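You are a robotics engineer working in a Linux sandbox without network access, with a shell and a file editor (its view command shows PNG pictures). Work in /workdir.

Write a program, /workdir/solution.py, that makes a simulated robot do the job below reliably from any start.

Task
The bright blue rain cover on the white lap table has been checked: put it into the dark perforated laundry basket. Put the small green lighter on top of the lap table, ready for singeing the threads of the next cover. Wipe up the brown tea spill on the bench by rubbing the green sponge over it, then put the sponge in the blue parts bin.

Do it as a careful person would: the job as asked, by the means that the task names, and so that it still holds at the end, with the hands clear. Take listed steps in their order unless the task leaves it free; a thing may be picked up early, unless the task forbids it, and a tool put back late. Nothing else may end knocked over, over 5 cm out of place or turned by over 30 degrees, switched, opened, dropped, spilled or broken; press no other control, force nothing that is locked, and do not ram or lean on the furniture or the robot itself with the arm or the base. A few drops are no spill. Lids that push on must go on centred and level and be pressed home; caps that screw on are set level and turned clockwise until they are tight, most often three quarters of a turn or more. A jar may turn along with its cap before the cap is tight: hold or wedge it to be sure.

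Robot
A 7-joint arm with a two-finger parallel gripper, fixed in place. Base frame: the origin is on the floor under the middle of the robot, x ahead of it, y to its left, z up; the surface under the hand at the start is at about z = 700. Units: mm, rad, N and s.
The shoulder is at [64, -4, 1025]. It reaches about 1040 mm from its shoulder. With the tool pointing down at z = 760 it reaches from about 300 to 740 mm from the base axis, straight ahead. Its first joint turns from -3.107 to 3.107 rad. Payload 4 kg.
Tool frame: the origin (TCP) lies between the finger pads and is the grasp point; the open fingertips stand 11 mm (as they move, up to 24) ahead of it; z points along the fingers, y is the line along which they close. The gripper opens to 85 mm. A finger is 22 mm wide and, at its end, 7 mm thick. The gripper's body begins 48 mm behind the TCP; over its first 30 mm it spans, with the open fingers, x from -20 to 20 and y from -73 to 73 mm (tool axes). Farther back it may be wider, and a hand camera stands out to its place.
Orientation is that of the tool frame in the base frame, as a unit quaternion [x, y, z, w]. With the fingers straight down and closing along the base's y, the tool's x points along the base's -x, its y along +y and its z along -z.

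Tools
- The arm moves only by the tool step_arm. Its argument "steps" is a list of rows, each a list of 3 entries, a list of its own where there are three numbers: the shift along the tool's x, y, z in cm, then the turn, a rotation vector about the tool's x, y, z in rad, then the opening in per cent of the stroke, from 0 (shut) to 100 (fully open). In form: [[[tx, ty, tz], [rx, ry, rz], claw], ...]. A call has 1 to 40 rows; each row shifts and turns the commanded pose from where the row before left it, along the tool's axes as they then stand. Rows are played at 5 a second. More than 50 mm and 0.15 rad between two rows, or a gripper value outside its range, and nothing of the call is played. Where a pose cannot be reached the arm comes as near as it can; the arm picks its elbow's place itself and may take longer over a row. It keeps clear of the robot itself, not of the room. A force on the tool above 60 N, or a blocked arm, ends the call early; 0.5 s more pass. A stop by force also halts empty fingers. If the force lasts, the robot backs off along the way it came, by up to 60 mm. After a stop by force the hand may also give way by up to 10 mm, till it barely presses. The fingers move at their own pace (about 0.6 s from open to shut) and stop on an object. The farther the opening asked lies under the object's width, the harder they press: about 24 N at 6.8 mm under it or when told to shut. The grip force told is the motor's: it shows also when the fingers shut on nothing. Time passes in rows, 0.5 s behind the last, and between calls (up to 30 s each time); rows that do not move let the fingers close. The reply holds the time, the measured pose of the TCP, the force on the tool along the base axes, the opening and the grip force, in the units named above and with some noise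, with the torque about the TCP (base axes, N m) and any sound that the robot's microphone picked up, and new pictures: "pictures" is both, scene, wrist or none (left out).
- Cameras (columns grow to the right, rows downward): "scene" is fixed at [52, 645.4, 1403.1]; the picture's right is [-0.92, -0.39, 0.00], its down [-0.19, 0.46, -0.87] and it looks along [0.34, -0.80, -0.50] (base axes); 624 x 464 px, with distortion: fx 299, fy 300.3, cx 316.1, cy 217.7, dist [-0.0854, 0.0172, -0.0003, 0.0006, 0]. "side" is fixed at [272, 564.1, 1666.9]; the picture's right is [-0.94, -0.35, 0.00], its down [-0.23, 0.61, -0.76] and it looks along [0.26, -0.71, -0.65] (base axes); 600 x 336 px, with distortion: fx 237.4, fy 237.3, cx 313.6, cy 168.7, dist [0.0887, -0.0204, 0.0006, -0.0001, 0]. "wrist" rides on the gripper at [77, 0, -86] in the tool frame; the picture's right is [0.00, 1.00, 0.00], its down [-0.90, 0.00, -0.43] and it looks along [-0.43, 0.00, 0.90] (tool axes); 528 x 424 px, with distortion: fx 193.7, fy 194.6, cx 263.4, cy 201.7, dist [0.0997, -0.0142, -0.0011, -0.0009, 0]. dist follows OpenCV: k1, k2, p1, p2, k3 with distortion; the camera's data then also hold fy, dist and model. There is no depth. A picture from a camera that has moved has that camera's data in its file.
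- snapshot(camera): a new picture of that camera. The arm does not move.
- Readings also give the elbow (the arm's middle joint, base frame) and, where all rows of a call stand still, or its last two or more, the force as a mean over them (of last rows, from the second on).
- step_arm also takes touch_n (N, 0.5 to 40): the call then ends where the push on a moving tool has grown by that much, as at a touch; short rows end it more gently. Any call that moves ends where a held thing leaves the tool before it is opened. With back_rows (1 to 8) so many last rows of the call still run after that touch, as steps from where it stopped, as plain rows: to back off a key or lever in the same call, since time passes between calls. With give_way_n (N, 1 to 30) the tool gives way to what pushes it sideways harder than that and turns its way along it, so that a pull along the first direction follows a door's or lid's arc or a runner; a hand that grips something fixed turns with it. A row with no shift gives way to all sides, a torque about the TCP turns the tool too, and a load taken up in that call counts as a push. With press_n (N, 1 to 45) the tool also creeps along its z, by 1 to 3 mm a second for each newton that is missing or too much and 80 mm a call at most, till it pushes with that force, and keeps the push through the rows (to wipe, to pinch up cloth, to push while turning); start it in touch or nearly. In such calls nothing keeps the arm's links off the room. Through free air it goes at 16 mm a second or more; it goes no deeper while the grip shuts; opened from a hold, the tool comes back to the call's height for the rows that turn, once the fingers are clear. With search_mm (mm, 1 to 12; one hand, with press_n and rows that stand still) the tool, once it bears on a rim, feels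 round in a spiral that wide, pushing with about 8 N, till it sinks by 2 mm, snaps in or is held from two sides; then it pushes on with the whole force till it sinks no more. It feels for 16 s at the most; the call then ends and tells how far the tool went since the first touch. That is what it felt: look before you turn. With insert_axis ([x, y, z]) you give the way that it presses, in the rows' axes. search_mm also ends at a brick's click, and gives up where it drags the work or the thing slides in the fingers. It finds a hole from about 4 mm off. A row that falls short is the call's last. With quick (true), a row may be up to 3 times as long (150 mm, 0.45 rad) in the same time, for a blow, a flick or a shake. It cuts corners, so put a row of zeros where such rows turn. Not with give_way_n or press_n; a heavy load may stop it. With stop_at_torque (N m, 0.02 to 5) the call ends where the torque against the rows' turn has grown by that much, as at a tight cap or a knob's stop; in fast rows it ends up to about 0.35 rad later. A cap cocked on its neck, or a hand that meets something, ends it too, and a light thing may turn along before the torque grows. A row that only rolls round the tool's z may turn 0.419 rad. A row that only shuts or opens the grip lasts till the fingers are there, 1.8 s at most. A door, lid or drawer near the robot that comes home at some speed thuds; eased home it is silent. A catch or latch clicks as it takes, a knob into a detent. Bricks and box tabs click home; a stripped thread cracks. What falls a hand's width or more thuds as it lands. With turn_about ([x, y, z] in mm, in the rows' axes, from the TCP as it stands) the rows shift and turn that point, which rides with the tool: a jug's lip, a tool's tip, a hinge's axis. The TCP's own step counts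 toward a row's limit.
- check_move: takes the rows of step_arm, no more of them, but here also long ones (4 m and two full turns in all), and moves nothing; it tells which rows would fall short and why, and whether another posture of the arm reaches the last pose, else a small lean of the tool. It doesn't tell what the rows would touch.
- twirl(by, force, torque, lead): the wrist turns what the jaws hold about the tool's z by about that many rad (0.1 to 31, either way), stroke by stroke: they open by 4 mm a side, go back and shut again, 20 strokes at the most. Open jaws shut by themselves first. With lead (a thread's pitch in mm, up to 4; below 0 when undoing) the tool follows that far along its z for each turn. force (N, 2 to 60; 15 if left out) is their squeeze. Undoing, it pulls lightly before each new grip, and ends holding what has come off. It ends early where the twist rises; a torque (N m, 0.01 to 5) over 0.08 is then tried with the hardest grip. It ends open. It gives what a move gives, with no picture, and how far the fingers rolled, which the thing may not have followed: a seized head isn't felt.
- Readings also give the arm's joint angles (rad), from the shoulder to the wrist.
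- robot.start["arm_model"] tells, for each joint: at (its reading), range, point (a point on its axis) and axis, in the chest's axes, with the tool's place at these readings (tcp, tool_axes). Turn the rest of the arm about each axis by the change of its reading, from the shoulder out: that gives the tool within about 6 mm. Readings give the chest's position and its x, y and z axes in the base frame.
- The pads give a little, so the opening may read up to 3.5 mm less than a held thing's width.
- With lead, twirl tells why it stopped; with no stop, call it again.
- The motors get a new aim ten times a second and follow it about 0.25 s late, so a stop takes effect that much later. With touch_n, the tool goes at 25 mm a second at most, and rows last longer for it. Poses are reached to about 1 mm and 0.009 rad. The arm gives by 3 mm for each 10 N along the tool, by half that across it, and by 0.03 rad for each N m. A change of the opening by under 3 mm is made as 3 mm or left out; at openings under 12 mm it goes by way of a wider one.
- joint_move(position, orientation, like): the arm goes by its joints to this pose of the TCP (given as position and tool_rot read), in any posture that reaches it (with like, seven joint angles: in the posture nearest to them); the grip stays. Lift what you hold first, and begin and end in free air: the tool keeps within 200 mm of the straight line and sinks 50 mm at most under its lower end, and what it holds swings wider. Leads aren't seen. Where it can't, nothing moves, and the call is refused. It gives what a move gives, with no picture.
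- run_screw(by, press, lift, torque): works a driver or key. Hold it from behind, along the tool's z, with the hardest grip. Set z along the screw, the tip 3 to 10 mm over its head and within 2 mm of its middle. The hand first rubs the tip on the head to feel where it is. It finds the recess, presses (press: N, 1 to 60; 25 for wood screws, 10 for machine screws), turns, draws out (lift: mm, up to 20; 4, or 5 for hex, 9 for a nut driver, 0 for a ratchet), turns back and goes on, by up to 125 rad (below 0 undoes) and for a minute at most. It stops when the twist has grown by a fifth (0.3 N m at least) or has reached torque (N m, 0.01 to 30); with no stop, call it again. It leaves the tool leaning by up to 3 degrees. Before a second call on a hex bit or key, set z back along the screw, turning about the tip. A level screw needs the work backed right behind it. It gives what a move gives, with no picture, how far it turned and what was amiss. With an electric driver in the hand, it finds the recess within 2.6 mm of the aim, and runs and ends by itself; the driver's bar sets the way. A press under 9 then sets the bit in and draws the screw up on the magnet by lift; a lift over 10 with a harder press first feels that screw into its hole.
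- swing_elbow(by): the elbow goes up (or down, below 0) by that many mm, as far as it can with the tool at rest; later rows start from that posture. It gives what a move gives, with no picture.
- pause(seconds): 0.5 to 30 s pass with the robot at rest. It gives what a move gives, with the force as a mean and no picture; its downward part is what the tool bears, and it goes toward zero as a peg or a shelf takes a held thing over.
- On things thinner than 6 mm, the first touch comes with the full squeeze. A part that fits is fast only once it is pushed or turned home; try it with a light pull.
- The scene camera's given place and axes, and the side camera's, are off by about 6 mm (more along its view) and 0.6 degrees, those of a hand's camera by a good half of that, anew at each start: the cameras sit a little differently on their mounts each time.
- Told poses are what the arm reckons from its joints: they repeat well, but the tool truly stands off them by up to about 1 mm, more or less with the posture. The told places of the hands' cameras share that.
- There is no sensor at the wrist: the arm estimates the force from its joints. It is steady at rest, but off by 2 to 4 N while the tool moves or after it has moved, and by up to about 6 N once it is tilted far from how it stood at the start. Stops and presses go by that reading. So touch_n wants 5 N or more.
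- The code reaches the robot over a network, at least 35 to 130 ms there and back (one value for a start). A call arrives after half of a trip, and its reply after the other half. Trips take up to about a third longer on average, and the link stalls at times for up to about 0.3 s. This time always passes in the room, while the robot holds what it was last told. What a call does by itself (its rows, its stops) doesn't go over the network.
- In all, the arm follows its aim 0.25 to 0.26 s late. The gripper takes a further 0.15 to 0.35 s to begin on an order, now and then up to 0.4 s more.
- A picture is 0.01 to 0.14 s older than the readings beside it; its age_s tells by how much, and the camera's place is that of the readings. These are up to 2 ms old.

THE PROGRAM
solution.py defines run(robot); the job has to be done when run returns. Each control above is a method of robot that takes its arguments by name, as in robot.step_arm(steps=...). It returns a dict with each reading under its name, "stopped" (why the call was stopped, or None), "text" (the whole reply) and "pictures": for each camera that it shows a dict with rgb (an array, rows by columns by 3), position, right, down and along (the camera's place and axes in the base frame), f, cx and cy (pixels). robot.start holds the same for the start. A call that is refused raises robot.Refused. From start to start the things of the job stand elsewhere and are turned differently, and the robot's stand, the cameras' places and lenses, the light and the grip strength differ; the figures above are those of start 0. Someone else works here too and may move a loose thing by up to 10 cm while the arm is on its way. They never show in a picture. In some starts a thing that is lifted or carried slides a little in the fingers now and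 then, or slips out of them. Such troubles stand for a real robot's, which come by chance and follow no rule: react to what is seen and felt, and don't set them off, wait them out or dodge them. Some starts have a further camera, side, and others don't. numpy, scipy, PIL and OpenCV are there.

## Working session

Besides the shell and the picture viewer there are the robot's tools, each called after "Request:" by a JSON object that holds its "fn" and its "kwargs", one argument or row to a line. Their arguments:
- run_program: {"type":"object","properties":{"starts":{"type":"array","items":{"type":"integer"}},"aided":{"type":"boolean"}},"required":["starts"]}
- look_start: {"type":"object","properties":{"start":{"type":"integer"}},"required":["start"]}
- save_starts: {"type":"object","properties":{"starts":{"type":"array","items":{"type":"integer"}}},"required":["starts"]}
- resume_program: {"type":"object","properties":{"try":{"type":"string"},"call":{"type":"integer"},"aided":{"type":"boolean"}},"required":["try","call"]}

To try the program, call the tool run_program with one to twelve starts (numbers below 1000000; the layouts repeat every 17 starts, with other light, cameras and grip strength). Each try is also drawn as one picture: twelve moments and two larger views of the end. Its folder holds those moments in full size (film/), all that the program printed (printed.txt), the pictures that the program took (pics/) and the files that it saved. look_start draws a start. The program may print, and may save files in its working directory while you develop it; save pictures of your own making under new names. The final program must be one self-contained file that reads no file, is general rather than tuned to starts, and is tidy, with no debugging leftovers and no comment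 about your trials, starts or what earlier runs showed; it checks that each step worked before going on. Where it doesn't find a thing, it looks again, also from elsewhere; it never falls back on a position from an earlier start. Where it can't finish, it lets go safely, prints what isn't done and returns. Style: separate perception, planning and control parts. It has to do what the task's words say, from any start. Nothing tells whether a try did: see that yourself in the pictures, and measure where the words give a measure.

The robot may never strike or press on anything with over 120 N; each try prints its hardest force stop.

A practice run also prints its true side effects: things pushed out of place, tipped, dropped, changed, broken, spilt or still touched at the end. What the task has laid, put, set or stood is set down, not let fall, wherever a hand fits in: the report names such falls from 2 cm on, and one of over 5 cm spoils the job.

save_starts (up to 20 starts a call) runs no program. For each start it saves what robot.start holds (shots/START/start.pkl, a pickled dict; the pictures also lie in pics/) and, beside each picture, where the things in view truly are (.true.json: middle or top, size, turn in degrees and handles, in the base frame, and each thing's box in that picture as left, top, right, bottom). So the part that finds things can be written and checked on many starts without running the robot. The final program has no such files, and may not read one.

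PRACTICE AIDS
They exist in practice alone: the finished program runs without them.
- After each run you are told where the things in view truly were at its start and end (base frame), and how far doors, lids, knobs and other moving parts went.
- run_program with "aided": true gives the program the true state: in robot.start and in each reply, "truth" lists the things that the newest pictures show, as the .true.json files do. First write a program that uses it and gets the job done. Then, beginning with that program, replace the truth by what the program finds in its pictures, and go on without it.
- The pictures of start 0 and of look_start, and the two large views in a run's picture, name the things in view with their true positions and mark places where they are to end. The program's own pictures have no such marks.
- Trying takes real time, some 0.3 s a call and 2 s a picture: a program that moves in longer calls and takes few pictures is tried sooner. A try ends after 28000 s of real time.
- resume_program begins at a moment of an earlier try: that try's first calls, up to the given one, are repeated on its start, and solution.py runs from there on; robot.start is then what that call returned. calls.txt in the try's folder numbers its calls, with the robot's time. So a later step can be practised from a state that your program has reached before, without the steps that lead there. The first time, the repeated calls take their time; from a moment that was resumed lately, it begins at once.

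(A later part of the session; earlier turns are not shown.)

```bash
cd /workdir && cat src/p1*.py
```

```text
# ======================================================================================
# Perception
# ======================================================================================

def disc(radius):
    return cv2.getStructuringElement(cv2.MORPH_ELLIPSE, (2 * radius + 1,) * 2)


def opened(mask, radius):
    return cv2.morphologyEx(mask.astype(np.uint8), cv2.MORPH_OPEN, disc(radius)) > 0


def closed(mask, radius):
    return cv2.morphologyEx(mask.astype(np.uint8), cv2.MORPH_CLOSE, disc(radius)) > 0


def grown(mask, radius):
    return cv2.dilate(mask.astype(np.uint8), disc(radius)) > 0


def blobs(mask, least):
    """The connected parts of a mask that have at least so many pixels, largest first."""
    _, labels, stats, _ = cv2.connectedComponentsWithStats(mask.astype(np.uint8))
    areas = stats[1:, cv2.CC_STAT_AREA]
    return [labels == i + 1 for i in np.argsort(-areas) if areas[i] >= least]


def pixels_of(mask):
    return np.argwhere(mask)[:, ::-1].astype(float)


class View:
    """A hand-camera picture, undistorted and white-balanced, with its colour masks."""

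    def __init__(self, picture, pose, opening, held_length=0.0):
        self.told = (np.array(picture["position"], float),
                     np.array([picture["right"], picture["down"], picture["along"]], float))
        self.origin, self.axes = self.told
        self.lens = np.array([[picture["f"], 0, picture["cx"]],
                              [0, picture.get("fy", picture["f"]), picture["cy"]], [0, 0, 1.0]])
        raw = np.asarray(picture["rgb"], np.float32)
        self.shape = raw.shape[:2]
        maps = cv2.initUndistortRectifyMap(
            self.lens, np.array(picture.get("dist", np.zeros(5)), float), None, self.lens,
            self.shape[::-1], cv2.CV_32FC1)
        rgb = cv2.remap(cv2.GaussianBlur(raw, (0, 0), 0.6), *maps, cv2.INTER_LINEAR)
        self.framed = cv2.remap(np.ones(self.shape, np.float32), *maps, cv2.INTER_LINEAR) > 0.99
        self.usable = self.framed & ~self._hand(pose, opening, held_length)
        bright = rgb.max(axis=2)
        neutral = self.usable & (np.ptp(rgb, axis=2) < 0.2 * bright) & (bright > 45) & (bright < 240)
        if neutral.sum() > 2000:
            rgb = rgb / np.median(rgb[neutral] / rgb[neutral].mean(axis=1, keepdims=True), axis=0)
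        self.rgb = rgb.astype(np.float32) + 1.0
        self.red, self.green, self.blue = np.moveaxis(self.rgb, 2, 0)

    def remount(self, error):
        """Correct the camera's place by a shift and a turn, both in its own axes."""
        origin, axes = self.told
        self.origin = origin + error[:3] @ axes
        self.axes = Rotation.from_rotvec(error[3:]).as_matrix().T @ axes

    def overlook(self, mask):
        self.usable = self.usable & ~grown(mask, 3)

    def _hand(self, pose, opening, held_length):
        """The pixels that the gripper, or what it holds, may hide."""
        eye = (self.origin - pose.at) @ pose.axes
        rays = self.rays(np.moveaxis(np.indices(self.shape)[::-1], 0, 2)) @ pose.axes
        hidden = np.zeros(self.shape, bool)
        half, tip = opening / 2, fingertip_reach(opening)
        for x in {20.0, 0.0, -20.0, held_length / 2}:
            steps = (x - eye[0]) / np.minimum(rays[..., 0], -1e-6)
            y, z = np.abs(eye[1] + steps * rays[..., 1]), eye[2] + steps * rays[..., 2]
            if abs(x) <= 20:
                hidden |= (y > half - 7) & (y < half + 14) & (z < tip + 4 - abs(x) / 2)
                hidden |= (y < 82) & (z < -16) & ((y > half - 14) | (z < -47))
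            if held_length:
                hidden |= (y < half + 18) & (z < tip + 22)
        return hidden

    def project(self, points):
        """The pixels of base-frame points; far outside the picture for those behind it."""
        local = (np.asarray(points, float) - self.origin) @ self.axes.T
        depth = local[..., 2:]
        return np.where(depth > 5, (local / np.maximum(depth, 5) @ self.lens.T)[..., :2], -1e4)

    def rays(self, pixels):
        flat = (np.asarray(pixels, float) - self.lens[:2, 2]) / self.lens.diagonal()[:2]
        return flat @ self.axes[:2] + self.axes[2]

    def on_plane(self, pixels, z):
        rays = self.rays(pixels)
        return self.origin + rays * (z - self.origin[2]) / np.minimum(rays[..., 2:], -1e-3)

    def sample(self, image, points):
        """The image's values where a two-dimensional array of points appears in it."""
        uv = np.clip(self.project(points), -1e4, 1e4).astype(np.float32)
        return cv2.remap(np.asarray(image, np.float32), uv[..., 0], uv[..., 1], cv2.INTER_LINEAR)

    def sees(self, points):
        return self.sample(self.usable, np.reshape(points, (1, -1, 3)))[0] > 0.99

    def outline(self, parts):
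        """The mask that convex solids, each given by its corners, would fill."""
        mask = np.zeros(self.shape, np.uint8)
        for corners in parts:
            uv = self.project(corners)
            if np.abs(uv).max() < 9000:
                hull = cv2.convexHull(np.round(uv * 16).astype(np.int32))
                cv2.fillConvexPoly(mask, hull, 1, cv2.LINE_8, 4)
        return mask

    def hue(self, mask):
        colour = np.median(self.rgb[mask], axis=0).reshape(1, 1, 3)
        return cv2.cvtColor(colour, cv2.COLOR_RGB2HSV)[0, 0, 0]

    @cached_property
    def bright_blue(self):
        return closed((self.blue > 40) & (self.green < 0.36 * self.blue)
                      & (self.red < 0.22 * self.blue), 2)

    @cached_property
    def dull_blue(self):
        """Any blue but the turquoise and violet of the mats."""
        return closed((self.blue > 22) & (self.green < 0.76 * self.blue)
                      & (self.red < 0.7 * self.blue) & (self.red < self.green), 2)

    @cached_property
    def bin_blue(self):
        return self.dull_blue & ~self.bright_blue

    @cached_property
    def leaf_green(self):
        """Judged by the excess of green, which glare leaves much as it is."""
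        excess = self.green - np.maximum(self.red, self.blue)
        core = (excess > 12) & (excess > 0.13 * self.green)
        level = np.minimum(0.38 * cv2.dilate(excess, disc(4)), 0.28 * self.green)
        return grown(core, 2) & (excess > np.maximum(level, 7))

    @cached_property
    def tea_brown(self):
        return ((self.red - self.blue > 0.16 * self.green) & (self.blue > 0.55 * self.green)
                & (self.red > self.green) & (self.red < 1.26 * self.green))

    @cached_property
    def dark(self):
        bright = self.rgb.max(axis=2)
        limit = 0.3 * np.percentile(bright[self.usable], 90)
        return closed((bright < limit) & (self.red > 1.05 * self.blue), 3)

    @cached_property
    def pale(self):
        """White or pastel, as the lap table's top and its prints are."""
        bright = self.rgb.max(axis=2)
        light = bright > 0.62 * np.percentile(bright[self.usable], 95)
        warm = np.minimum(self.red, self.green * 1.45) > 0.9 * self.blue
        return closed(light & warm & (self.green > 0.6 * bright) & (self.red > 0.8 * bright), 2)

    @cached_property
    def table_top(self):
        return self.pale | self.bright_blue


def miss_angle(first, second, first_pixels, second_pixels):
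    """By what angle the rays of matched pixels in two views miss each other."""
    base = second.origin - first.origin
    a, b = (rays / np.linalg.norm(rays, axis=1, keepdims=True)
            for rays in (first.rays(first_pixels), second.rays(second_pixels)))
    across_a, across_b = np.cross(base, a), np.cross(base, b)
    return (across_a * b).sum(axis=1) / np.sqrt((across_a ** 2 + across_b ** 2).sum(axis=1))


def mount_error(views):
    """How the hand camera sits off its told place, from spots seen in several views."""
    sift, matcher = cv2.SIFT_create(1200, contrastThreshold=0.02), cv2.BFMatcher()
    spots = [sift.detectAndCompute(np.clip(view.rgb.mean(axis=2), 0, 255).astype(np.uint8),
                                   (~grown(~view.usable, 5)).astype(np.uint8)) for view in views]
    pairs = []
    for i, j in itertools.combinations(range(len(views)), 2):
        if min(len(spots[i][0]), len(spots[j][0])) < 10:
            continue
        if np.linalg.norm(views[i].origin - views[j].origin) < 60:
            continue
        good = [best for best, rival in matcher.knnMatch(spots[i][1], spots[j][1], k=2)
                if best.distance < 0.75 * rival.distance]
        if len(good) >= 5:
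            a = np.array([spots[i][0][match.queryIdx].pt for match in good])
            b = np.array([spots[j][0][match.trainIdx].pt for match in good])
            near = np.abs(miss_angle(views[i], views[j], a, b)) < 0.04
            pairs.append((views[i], views[j], a[near], b[near]))
    spread = np.array([3.0] * 3 + [0.006] * 3)

    def residuals(scaled):
        for view in views:
            view.remount(scaled * spread)
        return np.concatenate([miss_angle(*pair) / 0.002 for pair in pairs] + [scaled / 2])

    return least_squares(residuals, np.zeros(6), loss="cauchy", diff_step=1e-3).x * spread


def level_grid(x_range, y_range, z, step):
    x, y = np.meshgrid(np.arange(*x_range, step), np.arange(*y_range, step), indexing="ij")
    return np.dstack([x, y, np.full(x.shape, float(z))])


def grid_round(middle, reach, z, step):
    return level_grid((middle[0] - reach, middle[0] + reach),
                      (middle[1] - reach, middle[1] + reach), z, step)


def vote(views, colour, grid):
    """For each grid point: the share of views in which it has the colour, and their number."""
    seen = sum(view.sample(view.usable, grid) for view in views)
    hits = sum(view.sample(getattr(view, colour) & view.usable, grid) for view in views)
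    return hits / np.maximum(seen, 1e-3), seen


def rounded(length, width, z, radius=0.0):
    """The corners of a level rectangle with rounded corners."""
    points = []
    for k, (sx, sy) in enumerate([(1, 1), (-1, 1), (-1, -1), (1, -1)]):
        middle = np.array([sx * (length / 2 - radius), sy * (width / 2 - radius), z])
        angles = (k + np.linspace(0, 1, 4 if radius else 1)) * np.pi / 2
        points += [middle + radius * heading(angle) for angle in angles]
    return np.array(points)


def slab(length, width, low, high, radius=0.0):
    return np.vstack([rounded(length, width, low, radius), rounded(length, width, high, radius)])


def bin_walls():
    """Floor, low front, back and sides of the parts bin, whose front is at +x."""
    end, top = BIN[0] / 2, BIN[2] - 3
    profile = [(10 - end, 0), (end - 12, 0), (end, 66), (end, top), (-end, top)]

    def solid(edge, offsets):
        return np.array([(x, side * (BIN[1] / 2 - 5 + 5 * z / top - inward), z)
                         for x, z in edge for side, inward in offsets])

    across = [solid(edge, [(1, 0), (-1, 0)]) for edge in (profile[:3], profile[::4])]
    return across + [solid(profile, [(side, 0), (side, 5)]) for side in (1, -1)]


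BIN_SHAPE = bin_walls()
TABLE_SHAPE = [slab(*TABLE[:2], TABLE[2] - 12, TABLE[2], 55)]
BASKET_SHAPE = [np.vstack([rounded(BASKET[0] + 10, BASKET[1] + 10, BASKET[2] - 5, 50),
                           rounded(*BASKET_FOOT, 4, 30)])]


def fit_outline(views, masks, shape, guess):
    """Shift and turn a solid until its outlines cover the masks best in all the views."""
    gains = [(2 * mask.astype(np.float32) - 1) * view.usable for view, mask in zip(views, masks)]
    span = max(guess.size[:2])

    def placed(change):
        shift = np.array([change[0], change[1], 0.0])
        return replace(guess, foot=guess.foot + shift, yaw=guess.yaw + 2 * change[2] / span)

    def outlines(change):
        thing = placed(change)
        parts = [thing.to_base(part) for part in shape]
        return [view.outline(parts) for view in views]

    def loss(change):
        return -sum(cv2.sumElems(gain * drawn)[0] for gain, drawn in zip(gains, outlines(change)))

    best = np.zeros(3)
    for step in (0.08 * span, 0.015 * span):
        simplex = np.vstack([best, best + step * np.eye(3)])
        best = minimize(loss, best, method="Nelder-Mead", options=dict(
            initial_simplex=simplex, xatol=0.3, fatol=3, maxfev=120)).x
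    drawn = [(mask > 0) & view.usable for view, mask in zip(views, outlines(best))]
    filled = sum((mask & seen).sum() for mask, seen in zip(drawn, masks))
    area = sum((mask | (grown(mask, 12) & seen & view.usable)).sum()
               for view, mask, seen in zip(views, drawn, masks))
    return replace(placed(best), match=filled / max(area, 1))


def rough_place(views, colour, size, z, ring=0.0):
    """Where in the robot's reach a rectangle (or its rim) at height z has the colour most."""
    step = max(size[0] / 50, 5.0)
    grid = level_grid((100, 1250), (-1050, 950), z, step)
    share, seen = vote(views, colour, grid)
    gain = ((2 * share - 1) * np.minimum(seen, 2) / 2).astype(np.float32)
    cells = grid_round((0, 0), 0.75 * size[0], 0, step)
    best = (-np.inf, None, None)
    for yaw in np.arange(0, np.pi, np.pi / 18):
        inset = Thing(np.zeros(3), yaw, size).inset(cells)
        inside = (inset > 0) & ((inset < ring) | (ring == 0))
        border = (inset <= 0) & (inset > -3 * step)
        kernel = inside / inside.sum() - 0.4 * border / border.sum()
        score = cv2.filter2D(gain, -1, kernel.astype(np.float32), borderType=cv2.BORDER_CONSTANT)
        index = np.unravel_index(score.argmax(), score.shape)
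        if score[index] > best[0]:
            best = (score[index], grid[index], yaw)
    return Thing(np.array([best[1][0], best[1][1], BENCH]), best[2], size)


def showing(views, thing, share=0.3):
    """The views in which at least that share of the thing's top is to be seen."""
    own = level_grid((-0.5, 0.51), (-0.5, 0.51), 1.0, 0.2) * thing.size
    return [view for view in views if view.sees(thing.to_base(own)).mean() >= share]


def find_table(views):
    guess = rough_place(views, "table_top", TABLE, BENCH + TABLE[2])
    views = showing(views, guess)
    if not views:
        return None
    table = fit_outline(views, [view.table_top for view in views], TABLE_SHAPE, guess)
    return table if table.match > 0.7 else None


def find_basket(views):
    guess = rough_place(views, "dark", BASKET, BENCH + BASKET[2] - 10, ring=30)
    views = showing(views, guess)
    if not views:
        return None
    masks = [binary_fill_holes(view.dark) for view in views]
    fits = [fit_outline(views, masks, BASKET_SHAPE, replace(guess, yaw=guess.yaw + extra))
            for extra in (0, np.pi / 2)]
    basket = max(fits, key=lambda fit: fit.match)
    return basket if basket.match > 0.45 else None


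def find_bin(views, earlier=None):
    guess = rough_place(views, "bin_blue", BIN, BENCH + 0.6 * BIN[2])
    views = showing(views, guess, 0.5)
    if not views:
        return None
    masks = [binary_fill_holes(view.dull_blue) for view in views]
    guesses = [replace(guess, yaw=guess.yaw + quarter * np.pi / 2) for quarter in range(4)]
    fits = [fit_outline(views, masks, BIN_SHAPE, start) for start in guesses + [earlier] if start]
    found = max(fits, key=lambda fit: fit.match)
    return found if found.match > 0.8 else None


def if_moved(known, glimpsed):
    """A mere glimpse of a thing counts only where it is clearly not at its known place."""
    moved = glimpsed and (known is None or distance(glimpsed.foot, known.foot) > 30)
    return glimpsed if moved else known


def refit_table(views, table):
    """The lap table, sought near where it stood."""
    seen = fit_outline(views, [view.table_top for view in views], TABLE_SHAPE, table)
    return if_moved(table, seen if seen.match > 0.8 else None)


def bin_has_moved(view, parts_bin):
    seen = fit_outline([view], [binary_fill_holes(view.dull_blue)], BIN_SHAPE, parts_bin)
    return seen.match < 0.6 or distance(seen.foot, parts_bin.foot) + 100 * abs(seen.yaw - parts_bin.yaw) > 20


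def green_within(views, thing, z, margin):
    """Whether the views agree on something green at height z, so far inside a thing's edge."""
    grid = grid_round(thing.foot, 0.6 * thing.size[0], z, 3)
    green, seen = vote(views, "leaf_green", grid)
    return ((green > 0.9) & (seen > 0.9) & (thing.inset(grid) > margin)).sum() * 9 > 400


def whole_blobs(view, mask, least):
    """The blobs of a mask that neither the hand nor the picture's edge cuts off."""
    rim = grown(~view.usable, 1)
    return [blob for blob in blobs(mask & view.usable, least) if (blob & rim).sum() < 4]


def match_box(view, blob, look, floor):
    """Lay a box on the floor so that its upper, painted part covers the blob best."""
    size, pixels = look.size, pixels_of(blob)
    points = view.on_plane(pixels, floor + size[2])[:, :2]
    if not 0.5 * size[0] < np.ptp(points, axis=0).max() < 2.2 * size[0]:
        return None
    middle, sides, degrees = cv2.minAreaRect(points.astype(np.float32))
    yaw = np.radians(degrees) + (np.pi / 2 if sides[1] > sides[0] else 0)
    box = Thing(np.array([*middle, floor]), yaw, size)
    solid = slab(*size[:2], (1 - look.painted) * size[2], size[2])
    for _ in range(3):
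        drawn = view.outline([box.to_base(solid)]) > 0
        if not drawn.any():
            return None
        seen, modelled = view.on_plane([pixels.mean(axis=0), pixels_of(drawn).mean(axis=0)], box.top)
        box.foot = box.foot + seen - modelled
    box.match = (drawn & blob).sum() / (drawn | blob).sum()
    return box


def has_black_head(view, box):
    """Whether one end of a green box runs on into a black piece, as the lighter's does."""
    patch = level_grid((-3, 4), (-3, 4), box.size[2], 3)
    brightness = view.rgb.max(axis=2)
    beyond = (box.size[0] + LIGHTER_HEAD) / 2
    body, *ends = (view.sample(brightness, box.to_base(patch + [x, 0, 0])).mean()
                   for x in (0, beyond, -beyond))
    return min(ends) < 0.7 * body


def sightings(view, kind, floor):
    """The boxes of one kind that a view may show, each with how well it matches."""
    for look in kind.looks:
        for blob in whole_blobs(view, getattr(view, look.colour), 12):
            box = match_box(view, blob, look, floor)
            if box:
                right_shade = look.hue[0] < view.hue(blob) < look.hue[1]
                right_end = not kind.black_head or has_black_head(view, box)
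                box.match *= look.likelihood * (1 if right_shade else 0.7) * (1 if right_end else 0.7)
                yield box


def find_box(views, kind, floor, allowed):
    """The likeliest box of one kind on a floor, among the places that are allowed."""
    seen = [[box for box in sightings(view, kind, floor) if allowed(box.foot)] for view in views]

    def support(box):
        same = [[other.match for other in boxes if distance(other.foot, box.foot) < 25] for boxes in seen]
        return sum(max(matches + [kind.doubtful]) - kind.doubtful for matches in same) + 0.1 * box.match

    best = max(itertools.chain(*seen), key=support, default=None)
    return best if best and best.match > kind.doubtful and support(best) > 0.1 else None


def box_is_there(view, box, kind):
    """Whether the top of a box still shows its colour where it was found."""
    top = box.to_base(level_grid((-0.3, 0.31), (-0.3, 0.31), 1.0, 0.1) * box.size)
    return max(view.sample(getattr(view, look.colour), top).mean() for look in kind.looks) > 0.6


def between_fingers(view, pose, colours):
    """Whether one of the colours shows at the fingertips."""
    spots = pose.to_base(level_grid((8, 30), (-8, 9), 24, 2))
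    return any(view.sample(getattr(view, colour), spots).mean() > 0.25 for colour in colours)


def find_spill(views, allowed):
    """The points of the brown patch that looks most like tea: flat, and on bare bench."""
    grid = level_grid((100, 800), (-900, 900), BENCH, 3)
    brown, seen = vote(views, "tea_brown", grid)

    def oddness(blob):
        surround = grown(blob, 8) & ~grown(blob, 3)
        view = max(views, key=lambda view: view.sees(grid[blob | surround]).mean())
        inner, outer = (view.sample(view.rgb, grid[part][None])[0] for part in (blob, surround))
        unrest = (outer.std(axis=0) / outer.mean(axis=0)).max()
        redness = np.median(inner[:, 0] / inner[:, 1])
        return unrest / 0.12 + brown[surround].mean() / 0.05 + max(redness - 1.08, 0) / 0.025

    patches = [blob for blob in blobs(opened((brown > 0.55) & (seen > 1.5), 3), 60)
               if allowed(grid[blob].mean(axis=0))]
    best = min(patches, key=oddness, default=None)
    return None if best is None or oddness(best) > 2.5 else grid[grown(best, 1)]


def spill_left(views, spill):
    """The points round a wiped spill that are still brown, and the share of it that was seen."""
    grid = grid_round(spill.mean(axis=0), np.ptp(spill, axis=0).max() / 2 + 40, BENCH, 2)
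    brown, seen = vote(views, "tea_brown", grid)
    in_sight = np.any([view.sees(spill) for view in views], axis=0)
    return grid[opened((brown > 0.55) & (seen > 0.9), 2)], in_sight.mean()


def floating_patches(views, colour, areas):
    """Middles of blobs of one colour and of a given true area that two views agree on."""
    spots = []
    for view in views:
        for blob in blobs(getattr(view, colour) & view.usable, 25):
            ray = view.rays(pixels_of(blob).mean(axis=0))
            length = np.linalg.norm(ray)
            spots.append((view.origin, ray / length, blob.sum() / view.lens[0, 0] ** 2 / length ** 3))
    for (start, ray, angle), (other_start, other_ray, other_angle) in itertools.combinations(spots, 2):
        if distance(start, other_start) < 60 or ray @ other_ray > 0.995:
            continue
        ranges = np.linalg.lstsq(np.column_stack([ray, -other_ray]), other_start - start, rcond=None)[0]
        ends = start + ranges[0] * ray, other_start + ranges[1] * other_ray
        small, large = sorted(np.array([angle, other_angle]) * ranges ** 2)
        agree = distance(*ends) < 6 + 0.25 * np.sqrt(small) and large < 2.5 * small
        if agree and ranges.min() > 60 and areas[0] < small and large < areas[1]:
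            yield np.mean(ends, axis=0)


def densest(points, radius):
    """The middle of the tightest crowd among the points, if there are any."""
    crowds = [[other for other in points if distance(point, other) < radius] for point in points]
    return np.median(max(crowds, key=len), axis=0) if crowds else None


def find_bottle(views, allowed):
    """The water bottle, by its blue cap."""
    caps = [point for point in floating_patches(views, "bin_blue", (400, 2600))
            if abs(point[2] - BENCH - BOTTLE[2]) < 35 and allowed(point)]
    cap = densest(caps, 25)
    return None if cap is None else Thing(np.array([cap[0], cap[1], BENCH]), 0.0, BOTTLE)


def locate_cover(views, allowed):
    """Roughly where in space the cover is, wherever it has come to lie."""
    patches = floating_patches(views, "bright_blue", (2000, 70000))
    return densest([point for point in patches if allowed(point)], 60)


@dataclass
class Cloth:
    """The points that a cloth covers on a level, and how far each is from its edge."""
    points: np.ndarray
    depth: np.ndarray

    @property
    def middle(self):
        return np.average(self.points, axis=0, weights=self.depth ** 2)


def find_cloth(views, grid, allowed):
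    """The largest bright blue patch on a level grid, among the places that are allowed."""
    step = distance(grid[0, 0], grid[0, 1])
    blue, _ = vote(views, "bright_blue", grid)
    patches = blobs(binary_fill_holes(closed((blue > 0.5) & allowed(grid), 2)), 1500 / step ** 2)
    if not patches:
        return None
    depth = cv2.distanceTransform(np.pad(patches[0], 1).astype(np.uint8), cv2.DIST_L2, 5)
    return Cloth(grid[patches[0]], step * depth[1:-1, 1:-1][patches[0]])


def cloth_is_there(view, cloth):
    """Whether the inner part of a cloth still shows where it was found."""
    inner = cloth.points[cloth.depth > 0.15 * cloth.depth.max()]
    inner = inner[view.sees(inner)]
    return len(inner) > 0 and view.sample(closed(view.bright_blue, 7), inner[None]).mean() > 0.88


def cover_on_rim(views, basket):
    """Whether some of the cover hangs over the basket's rim."""
    grid = grid_round(basket.foot, 320, basket.top, 5)
    blue, seen = vote(views, "bright_blue", grid)
    inset = basket.inset(grid)
    return ((blue > 0.9) & (seen > 1.5) & (inset > 0) & (inset < 20)).sum() > 12
```

```bash
cd /workdir && cat src/p2*.py
```

```text
# ======================================================================================
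# Planning
# ======================================================================================

def hand_axes(yaw, lean=0.0, toward=None):
    """Fingers down with the camera on the side of `yaw`, then leant to point `toward`."""
    down = np.column_stack([heading(yaw), -heading(yaw + np.pi / 2), -UP])
    return leaning(lean, yaw if toward is None else toward) @ down


def leaning(lean, toward):
    return turn(heading(toward - np.pi / 2), lean)


def hand_spheres(opening):
    """Rows of x, y, z and radius in the tool frame: the fingers, and the rest of the hand."""
    half, tip = opening / 2, fingertip_reach(opening)
    finger = [(7, half + 4, tip - 4, 4), (-7, half + 4, tip - 4, 4), (5, half + 6, tip - 18, 7),
              (-5, half + 6, tip - 18, 7)]
    linkage = [(0, half + 13, tip - 40, 14), (0, half / 2 + 33, -52, 20), (0, half / 2 + 28, -82, 20),
               (0, 18, -70, 22), (-45, 14, -90, 9), (-45, 14, -112, 9)]
    cameras = [(73, 8, -98, 9), (84, 8, -93, 9), (90, 8, -106, 9), (79, 8, -111, 9), (52, 3, -110, 12),
               (60, 22, -150, 24)]
    wrist = [(0, 0, -112, 39), (0, 0, -150, 42), (0, 0, -190, 45), (0, 0, -230, 45), (0, 0, -270, 47)]

    def mirrored(rows):
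        return np.vstack([rows, np.array(rows) * [1, -1, 1, 1]])

    return mirrored(finger), np.vstack([mirrored(linkage + cameras), wrist])


def outline_distance(own, half, radius):
    """The signed level distance from a rectangle with rounded corners."""
    beyond = np.abs(own[:, :2]) - half + radius
    return np.linalg.norm(np.maximum(beyond, 0), axis=1) + np.minimum(beyond.max(axis=1), 0) - radius


def block_distance(thing, points, radius):
    own = thing.to_own(points)
    level, above = outline_distance(own, np.array(thing.size[:2]) / 2, radius), own[:, 2] - thing.size[2]
    return np.hypot(np.maximum(level, 0), np.maximum(above, 0)) + np.minimum(np.maximum(level, above), 0)


def tub_distance(thing, points, foot, wall, radius):
    """The distance from the walls of an open container that narrows toward its foot."""
    own = thing.to_own(points)
    height = np.clip(own[:, 2:] / thing.size[2], 0, 1)
    half = (foot + height * np.subtract(thing.size[:2], foot) - wall) / 2
    above = np.maximum(own[:, 2] - thing.size[2] + wall / 2, 0)
    return np.hypot(outline_distance(own, half, radius), above) - wall / 2


@dataclass
class Room:
    """The standing things that the hand has to keep clear of."""
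    table: Thing = None
    basket: Thing = None
    bin: Thing = None
    bottle: Thing = None

    def floor_distance(self, points):
        gaps = points[:, 2] - BENCH
        return np.minimum(gaps, block_distance(self.table, points, 40)) if self.table else gaps

    def wall_distance(self, points):
        gaps = [np.full(len(points), np.inf)]
        if self.basket:
            gaps.append(tub_distance(self.basket, points, BASKET_FOOT, 26, 40))
        if self.bin:
            gaps.append(tub_distance(self.bin, points, (BIN[0] - 20, BIN[1] - 8), 6, 0))
        if self.bottle:
            gaps.append(block_distance(self.bottle, points, BOTTLE[0] / 2))
        return np.min(gaps, axis=0)

    def over_table(self, points):
        return self.table.inset(points) > 0

    def open_bench(self, point):
        """Whether a point lies over a part of the bench that nothing stands on."""
        covered = any(thing and thing.inset(point) > overhang
                      for thing, overhang in ((self.table, 50), (self.basket, 20), (self.bin, 0)))
        return 120 < point[0] < 800 and not covered


class Linkage:
    """The arm as two links from the shoulder to the wrist, with the elbow up."""

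    ROLL_LIMIT = 2.3

    def __init__(self, start):
        model = start["arm_model"]
        places = np.array([*model["point"], model["tcp"]]) @ np.array(start["chest axes"])
        places += start["chest position"]
        self.shoulder = np.array([places[0, 0], places[0, 1], places[1, 2]])
        self.upper, self.fore, self.hand = (distance(places[i], places[i + 2]) for i in (1, 3, 5))
        folded = model["range"][3][1]
        self.nearest = abs(self.upper + self.fore * np.exp(1j * folded)) + 4
        self.farthest = self.upper + self.fore - 12
        self.bend_limit = model["range"][5][1] - 0.06

    def bearing(self, point):
        return float(np.arctan2(point[1] - self.shoulder[1], point[0] - self.shoulder[0]))

    def radius(self, points):
        return np.linalg.norm((points - self.shoulder)[..., :2], axis=-1)

    def wrist(self, pose):
        return pose.at - self.hand * pose.axes[:, 2]

    def posture(self, pose):
        """The joint angles and the elbow's place that come nearest to a pose."""
        wrist = self.wrist(pose)
        bearing, span = self.bearing(wrist), distance(wrist, self.shoulder)
        cosine = (span ** 2 - self.upper ** 2 - self.fore ** 2) / (2 * self.upper * self.fore)
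        fold = np.arccos(np.clip(cosine, -1, 1))
        pitch = (np.arccos((wrist[2] - self.shoulder[2]) / span)
                 - np.angle(self.upper + self.fore * np.exp(1j * fold)))
        elbow = self.shoulder + self.upper * (np.sin(pitch) * heading(bearing) + np.cos(pitch) * UP)
        bend = np.arccos((wrist - elbow) @ pose.axes[:, 2] / distance(wrist, elbow))
        roll = wrap(np.arctan2(pose.axes[1, 0], pose.axes[0, 0]) - bearing)
        return np.array([bearing, pitch, 0.0, fold, 0.0, bend, roll]), elbow

    def slack(self, pose):
        """How well a pose is within reach, in mm or hundredths of a rad; below zero it is not."""
        angles, _ = self.posture(pose)
        span = distance(self.wrist(pose), self.shoulder)
        return min(span - self.nearest, self.farthest - span,
                   100 * (self.bend_limit - angles[5]), 100 * (self.ROLL_LIMIT - abs(angles[6])))

    def within_reach(self, pose):
        """The pose, shifted in or out and leant outward as far as the arm's length and wrist demand."""
        bearing, lean = self.bearing(pose.at), 0.0
        for _ in range(5):
            axes = leaning(lean, bearing) @ pose.axes
            wrist = self.wrist(Pose(pose.at, axes))
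            radius, rise = self.radius(wrist), wrist[2] - self.shoulder[2]
            least, most = (np.sqrt(max(span ** 2 - rise ** 2, 0))
                           for span in (self.nearest + 1, self.farthest - 1))
            eased = Pose(pose.at + (np.clip(radius, least, most) - radius) * heading(self.bearing(wrist)), axes)
            excess = self.posture(eased)[0][5] - self.bend_limit
            if excess < 0:
                break
            lean += excess + 0.01
        return eased

    def swing(self, start, goal):
        """Poses from one to the other, on a curve round the robot and without a full roll."""
        def polar(pose):
            wrist = self.wrist(pose)
            bearing = self.bearing(wrist)
            twist = Pose(wrist, hand_axes(bearing)).turn_to(pose)
            return np.array([bearing, self.radius(wrist), wrist[2], *twist])

        def pose_at(bearing, radius, height, *twist):
            axes = hand_axes(bearing) @ turn(twist, 1.0)
            wrist = self.shoulder * [1, 1, 0] + radius * heading(bearing) + height * UP
            return self.within_reach(Pose(wrist + self.hand * axes[:, 2], axes))

        first, last = polar(start), polar(goal)
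        count = 1 + int(max(distance(start.at, goal.at) / 27, np.abs(last - first)[[0, 3, 4, 5]].max() / 0.1))
        return [pose_at(*values) for values in np.linspace(first, last, count + 1)[1:-1]] + [goal]


@dataclass
class Grip:
    """How a thing is held: the pose in which it was taken, and where it then lay."""
    pose: Pose
    thing: Thing
    kind: Kind
    opening: float

    @property
    def soft_colours(self):
        return [look.colour for look in self.kind.looks if self.kind.squeeze]

    @property
    def yaw(self):
        """The heading of the thing's end that is on the camera's side."""
        ahead = heading(self.thing.yaw) @ self.pose.axes[:, 0] > 0
        return self.thing.yaw + (0 if ahead else np.pi)

    def carrying(self, foot, rotation):
        """The pose that has the thing's foot at this place, turned by this rotation."""
        return Pose(foot + rotation @ (self.pose.at - self.thing.foot), rotation @ self.pose.axes)

    def spheres(self, pose):
        """The held thing as spheres in the base frame, with the hand at this pose."""
        length, width, height = self.thing.size
        radius = min(width, height) / 2
        own = slab(length - 2 * radius, width - 2 * radius, radius, height - radius)
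        in_hand = (self.thing.to_base(own) - self.pose.at) @ self.pose.axes
        return np.column_stack([pose.to_base(in_hand), np.full(len(own), radius)])


@dataclass
class Dangle:
    """The cover as it hangs from a pinch: the pose in which it was taken, and its length."""
    pose: Pose
    length: float
    soft_colours = ("bright_blue",)

    def spheres(self, pose):
        middles = pose.at + 30 * pose.axes[:, 2] * [1, 1, 0] - np.outer([70, self.length - 55], UP)
        return np.column_stack([middles, [55.0, 55.0]])


class Planner:
    """Chooses hand poses and paths that are within reach and clear of the room."""

    SURVEY_HEIGHT = 1180.0

    def __init__(self, start):
        self.linkage, self.room = Linkage(start), Room()
        hand = pose_of(start)
        self.camera = (start["pictures"]["wrist"]["position"] - hand.at) @ hand.axes

    def clearance(self, poses, opening, load=None, landing=False):
        """The least gap between robot and room; when landing, fingers and load may touch a floor."""
        fingers, body = hand_spheres(opening)
        hard, soft = [], []
        for pose in poses:
            forearm = np.linspace(self.linkage.wrist(pose), self.linkage.posture(pose)[1], 6)
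            hard += [np.column_stack([pose.to_base(body[:, :3]), body[:, 3]]),
                     np.column_stack([forearm, np.full(6, 52.0)])]
            soft += [np.column_stack([pose.to_base(fingers[:, :3]), fingers[:, 3]])]
            soft += [load.spheres(pose)] if load else []
        everything = np.vstack(hard + soft)
        aloft = np.vstack(hard) if landing else everything
        return min((self.room.wall_distance(everything[:, :3]) - everything[:, 3]).min(),
                   (self.room.floor_distance(aloft[:, :3]) - aloft[:, 3]).min())

    def column(self, pose, height):
        """Poses from this one up by a height, as straight as the arm allows."""
        steps = np.linspace(0, height, 2 + int(abs(height) / 30))[1:]
        return [pose] + [self.linkage.within_reach(pose.raised(step)) for step in steps]

    def route(self, start, goal, opening, load=None):
        """The lowest path up, across and down that keeps well clear of everything."""
        wanted = min(self.clearance([start, goal], opening, load), 30) - 2
        low, high = sorted([start.at[2], goal.at[2]])
        paths = []
        for level in [low, high] + list(high + np.array([40, 80, 130, 190, 260, 340, 420])):
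            up, down = (self.column(pose, max(level - pose.at[2], 0)) for pose in (start, goal))
            across = self.linkage.swing(up[-1], down[-1])
            path = up[1:] + across + down[::-1][1:]
            if min(self.linkage.slack(pose) for pose in across) < -6:
                continue
            near = distance(start.at[:2], goal.at[:2]) < 40 and np.linalg.norm(start.turn_to(goal)) < 0.3
            margin = min(self.clearance(path, opening, load) - wanted,
                         self.clearance(across, opening, load) - (wanted if near else 30))
            if margin >= 0:
                return path
            paths.append((margin, path))
        margin, path = max(paths, key=lambda entry: entry[0], default=(-np.inf, None))
        if margin < -22 or margin + wanted < 0 < wanted:
            raise Setback("no clear way for the hand")
        return path

    def best(self, options, opening, roomy, load=None, rise=160):
        """Of (pose, cost) options to land at, the one best in reach, clearance and cost."""
        ranked = []
        for pose, cost in options:
            slack = self.linkage.slack(pose)
            if slack >= 0:
                roll = self.linkage.posture(pose)[0][6]
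                ranked.append((cost + 1.5 * roll ** 2 + 0.3 * max(15 - slack, 0), pose))
        choice, least = None, np.inf
        for cost, pose in sorted(ranked, key=lambda entry: entry[0]):
            if cost >= least:
                break
            gap = self.clearance(self.column(pose, rise), opening, load, landing=True)
            cost += 2 * max(roomy - gap, 0)
            if gap > 2 and cost < least:
                choice, least = pose, cost
        if choice is None:
            raise Setback("no room for the hand")
        return choice

    def outward(self, radius, bearing, height, lean):
        at = self.linkage.shoulder * [1, 1, 0] + radius * heading(bearing) + height * UP
        return Pose(at, hand_axes(bearing, lean))

    def survey(self, again=False):
        """High poses that show the bench near the robot, and then all that stands farther out."""
        shift = 1.0 if again else 0.0
        near = [Pose(np.array([x, y - 110 * shift, self.SURVEY_HEIGHT]), hand_axes(0.0, 0.15))
                for x, y in [(300, 420), (390, 30), (310, -360)]]
        far = [self.outward(540, bearing + 0.2 * shift, self.SURVEY_HEIGHT + 60, 0.8)
               for bearing in (-0.8, -0.38, 0.05, 0.48)]
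        return near + far

    def vantages(self, target, span, aside, opening, load):
        """Two poses, side by side, that have a point in the part of the picture free of the hand."""
        bearing = self.linkage.bearing(target)
        sight = np.array([0.0 if load else -0.12, 0.0, 1.0])
        options = []
        for lean, roll, farther in itertools.product(
                np.arange(-0.4, 1.0, 0.05), (0, -0.7, 0.7, -1.4, 1.4), (0, 60, 140)):
            axes = hand_axes(bearing + roll, lean, bearing)
            poses = [Pose(target - axes @ ((span + farther) * sight + self.camera + [0, side * aside, 0]), axes)
                     for side in (-1, 1)]
            slack = min(self.linkage.slack(pose) for pose in poses)
            if slack > 0:
                options.append((40 * abs(lean - 0.1) + 8 * abs(roll) + farther / 6, poses))
        for _, poses in sorted(options, key=lambda option: option[0]):
            if self.clearance(poses, opening, load) > 32:
                return poses
        raise Setback("no place to look from")

    def hover(self, pose, height):
        return self.linkage.within_reach(pose.raised(height))

    def grasp(self, box, kind, opening, current):
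        """A pose that takes a box across its width, with the fingertips just off the floor."""
        tips = np.array([(x, y * width / 2, fingertip_reach(width)) for x in (-11, 11) for y in (-1, 1)
                         for width in (box.size[1] * max(kind.squeeze, 0.6), opening)])
        options = []
        for yaw, lean, list_, shift in itertools.product(
                (box.yaw, box.yaw + np.pi), np.arange(-0.4, 0.91, 0.1), (0, -0.1, 0.1, -0.2, 0.2),
                (0, -9, 9, -16, 16, -22)):
            axes = leaning(list_, yaw + np.pi / 2) @ hand_axes(yaw, lean)
            middle = box.foot + shift * heading(yaw) - 16 * axes[:, 2] * [1, 1, 0]
            pose = Pose(middle + (kind.tip_gap - (tips @ axes[2]).min()) * UP, axes)
            cost = (25 * abs(lean - kind.lean) + 70 * abs(list_) + 0.6 * abs(shift)
                    + 2 * np.linalg.norm(current.turn_to(pose)))
            options.append((pose, cost))
        return self.best(options, opening, roomy=14)

    def pinch(self, cloth, opening, attempt):
        """A pose that pinches a cloth well inside its edge; each attempt tries another spot."""
        bearing = self.linkage.bearing(cloth.middle)
        wish = cloth.middle - min(0.45 * cloth.depth.max(), 45) * heading(bearing + 1.3 * attempt)
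        inner = cloth.points[cloth.depth > 0.4 * cloth.depth.max()]
        spots = inner[np.argsort(np.linalg.norm(inner - wish, axis=1))[[0, len(inner) // 8, len(inner) // 3]]]
        options = [(Pose(spot, hand_axes(bearing + yaw, lean, bearing)),
                    distance(spot, wish) / 4 + 30 * abs(lean - 0.5) + 5 * abs(yaw))
                   for spot in spots for lean in np.arange(0, 0.91, 0.05) for yaw in (0, -0.7, 0.7, -1.4, 1.4)]
        return self.best(options, opening, roomy=10)

    def into_basket(self, opening):
        """A pose low in the basket, as near to its middle as the arm can get."""
        basket = self.room.basket
        bearing = self.linkage.bearing(basket.foot)
        options = []
        for back, aside, height, lean in itertools.product(
                range(0, 101, 12), (0, -15, 15, -35, 35), (135, 150, 165), np.arange(0.2, 0.81, 0.05)):
            at = basket.foot - back * heading(bearing) + aside * heading(bearing + np.pi / 2) + height * UP
            options.append((Pose(at, hand_axes(bearing, lean)),
                            np.hypot(back, aside) / 6 + (height - 135) / 2 + 10 * lean))
        return self.best(options, opening, roomy=35, rise=320)

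    def onto_table(self, grip):
        """A pose that sets the held thing down near the middle of the lap table."""
        table = self.room.table
        options = []
        for along, across in itertools.product((0, -60, 60, -120, 120), (0, -25, 25, -50, 50, -75, 75)):
            foot = table.to_base([along, across, TABLE[2]])
            bearing = self.linkage.bearing(foot)
            for yaw, tip in itertools.product(np.arange(-2.0, 2.1, 0.4), np.arange(0, 0.41, 0.05)):
                rotation = leaning(tip, bearing) @ turn(UP, bearing + yaw - grip.yaw)
                options.append((grip.carrying(foot + 0.45 * tip * grip.thing.size[0] * UP, rotation),
                                abs(along) / 12 + abs(across) / 8 + 120 * tip))
        return self.best(options, grip.opening + 24, roomy=15, rise=40)

    def into_bin(self, grip, opening):
        """A pose that sets the held thing on the floor of the parts bin."""
        parts_bin = self.room.bin
        options = []
        for quarter, along, ahead, tip, list_ in itertools.product(
                range(4), (0, -20, 20), range(-12, 29, 5), np.arange(-0.3, 0.31, 0.05), (0, -0.12, 0.12)):
            yaw = parts_bin.yaw + quarter * np.pi / 2
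            rotation = leaning(list_, yaw + np.pi / 2) @ leaning(tip, yaw) @ turn(UP, yaw - grip.yaw)
            foot = parts_bin.to_base([along, 0, 3 + 0.4 * np.hypot(tip, list_) * grip.thing.size[0]])
            options.append((grip.carrying(foot + ahead * heading(yaw), rotation),
                            abs(along) / 8 + abs(ahead) / 10 + 30 * abs(tip) + 50 * abs(list_)))
        return self.best(options, opening, roomy=14, load=grip)

    def wipe(self, grip, spill, attempt):
        """Poses that rub the held sponge to and fro over the whole spill, lane by lane."""
        length, width, _ = grip.thing.size
        middle = spill.mean(axis=0)
        bearing = self.linkage.bearing(middle)
        plans = []
        for roll, tip in itertools.product(np.arange(-2.0, 2.1, 0.4), (0, 0.05, 0.1, 0.15, 0.2)):
            area = Thing(middle, bearing + roll, grip.thing.size)
            rotation = leaning(tip, bearing + np.pi) @ turn(UP, area.yaw - grip.yaw)
            own = area.to_own(spill)
            low, high = own.min(axis=0), own.max(axis=0)
            spread = max((high[0] - low[0] - length) / 2 + 16, 6)
            lanes = (low[0] + high[0]) / 2 + np.linspace(-spread, spread, 2 + int(spread / 20))
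            ends = [low[1] - width / 2 - 14, high[1] + width / 2 + 14]
            path = []
            for lane in [*lanes, lanes.mean(), lanes.mean()]:
                path += [grip.carrying(area.to_base([lane, end, 0]), rotation) for end in ends]
                ends.reverse()
            slack = min(self.linkage.slack(pose) for pose in path)
            gap = self.clearance(path + [path[0].raised(60), path[-1].raised(60)], grip.opening, grip, True)
            if slack > 0 and gap > 3:
                cost = 100 * tip + 3 * abs(roll - 0.8 * attempt) + 2 * max(20 - gap, 0) + max(6 - slack, 0)
                plans.append((cost, path))
        if not plans:
            raise Setback("no room to wipe")
        return min(plans, key=lambda plan: plan[0])[1]
```

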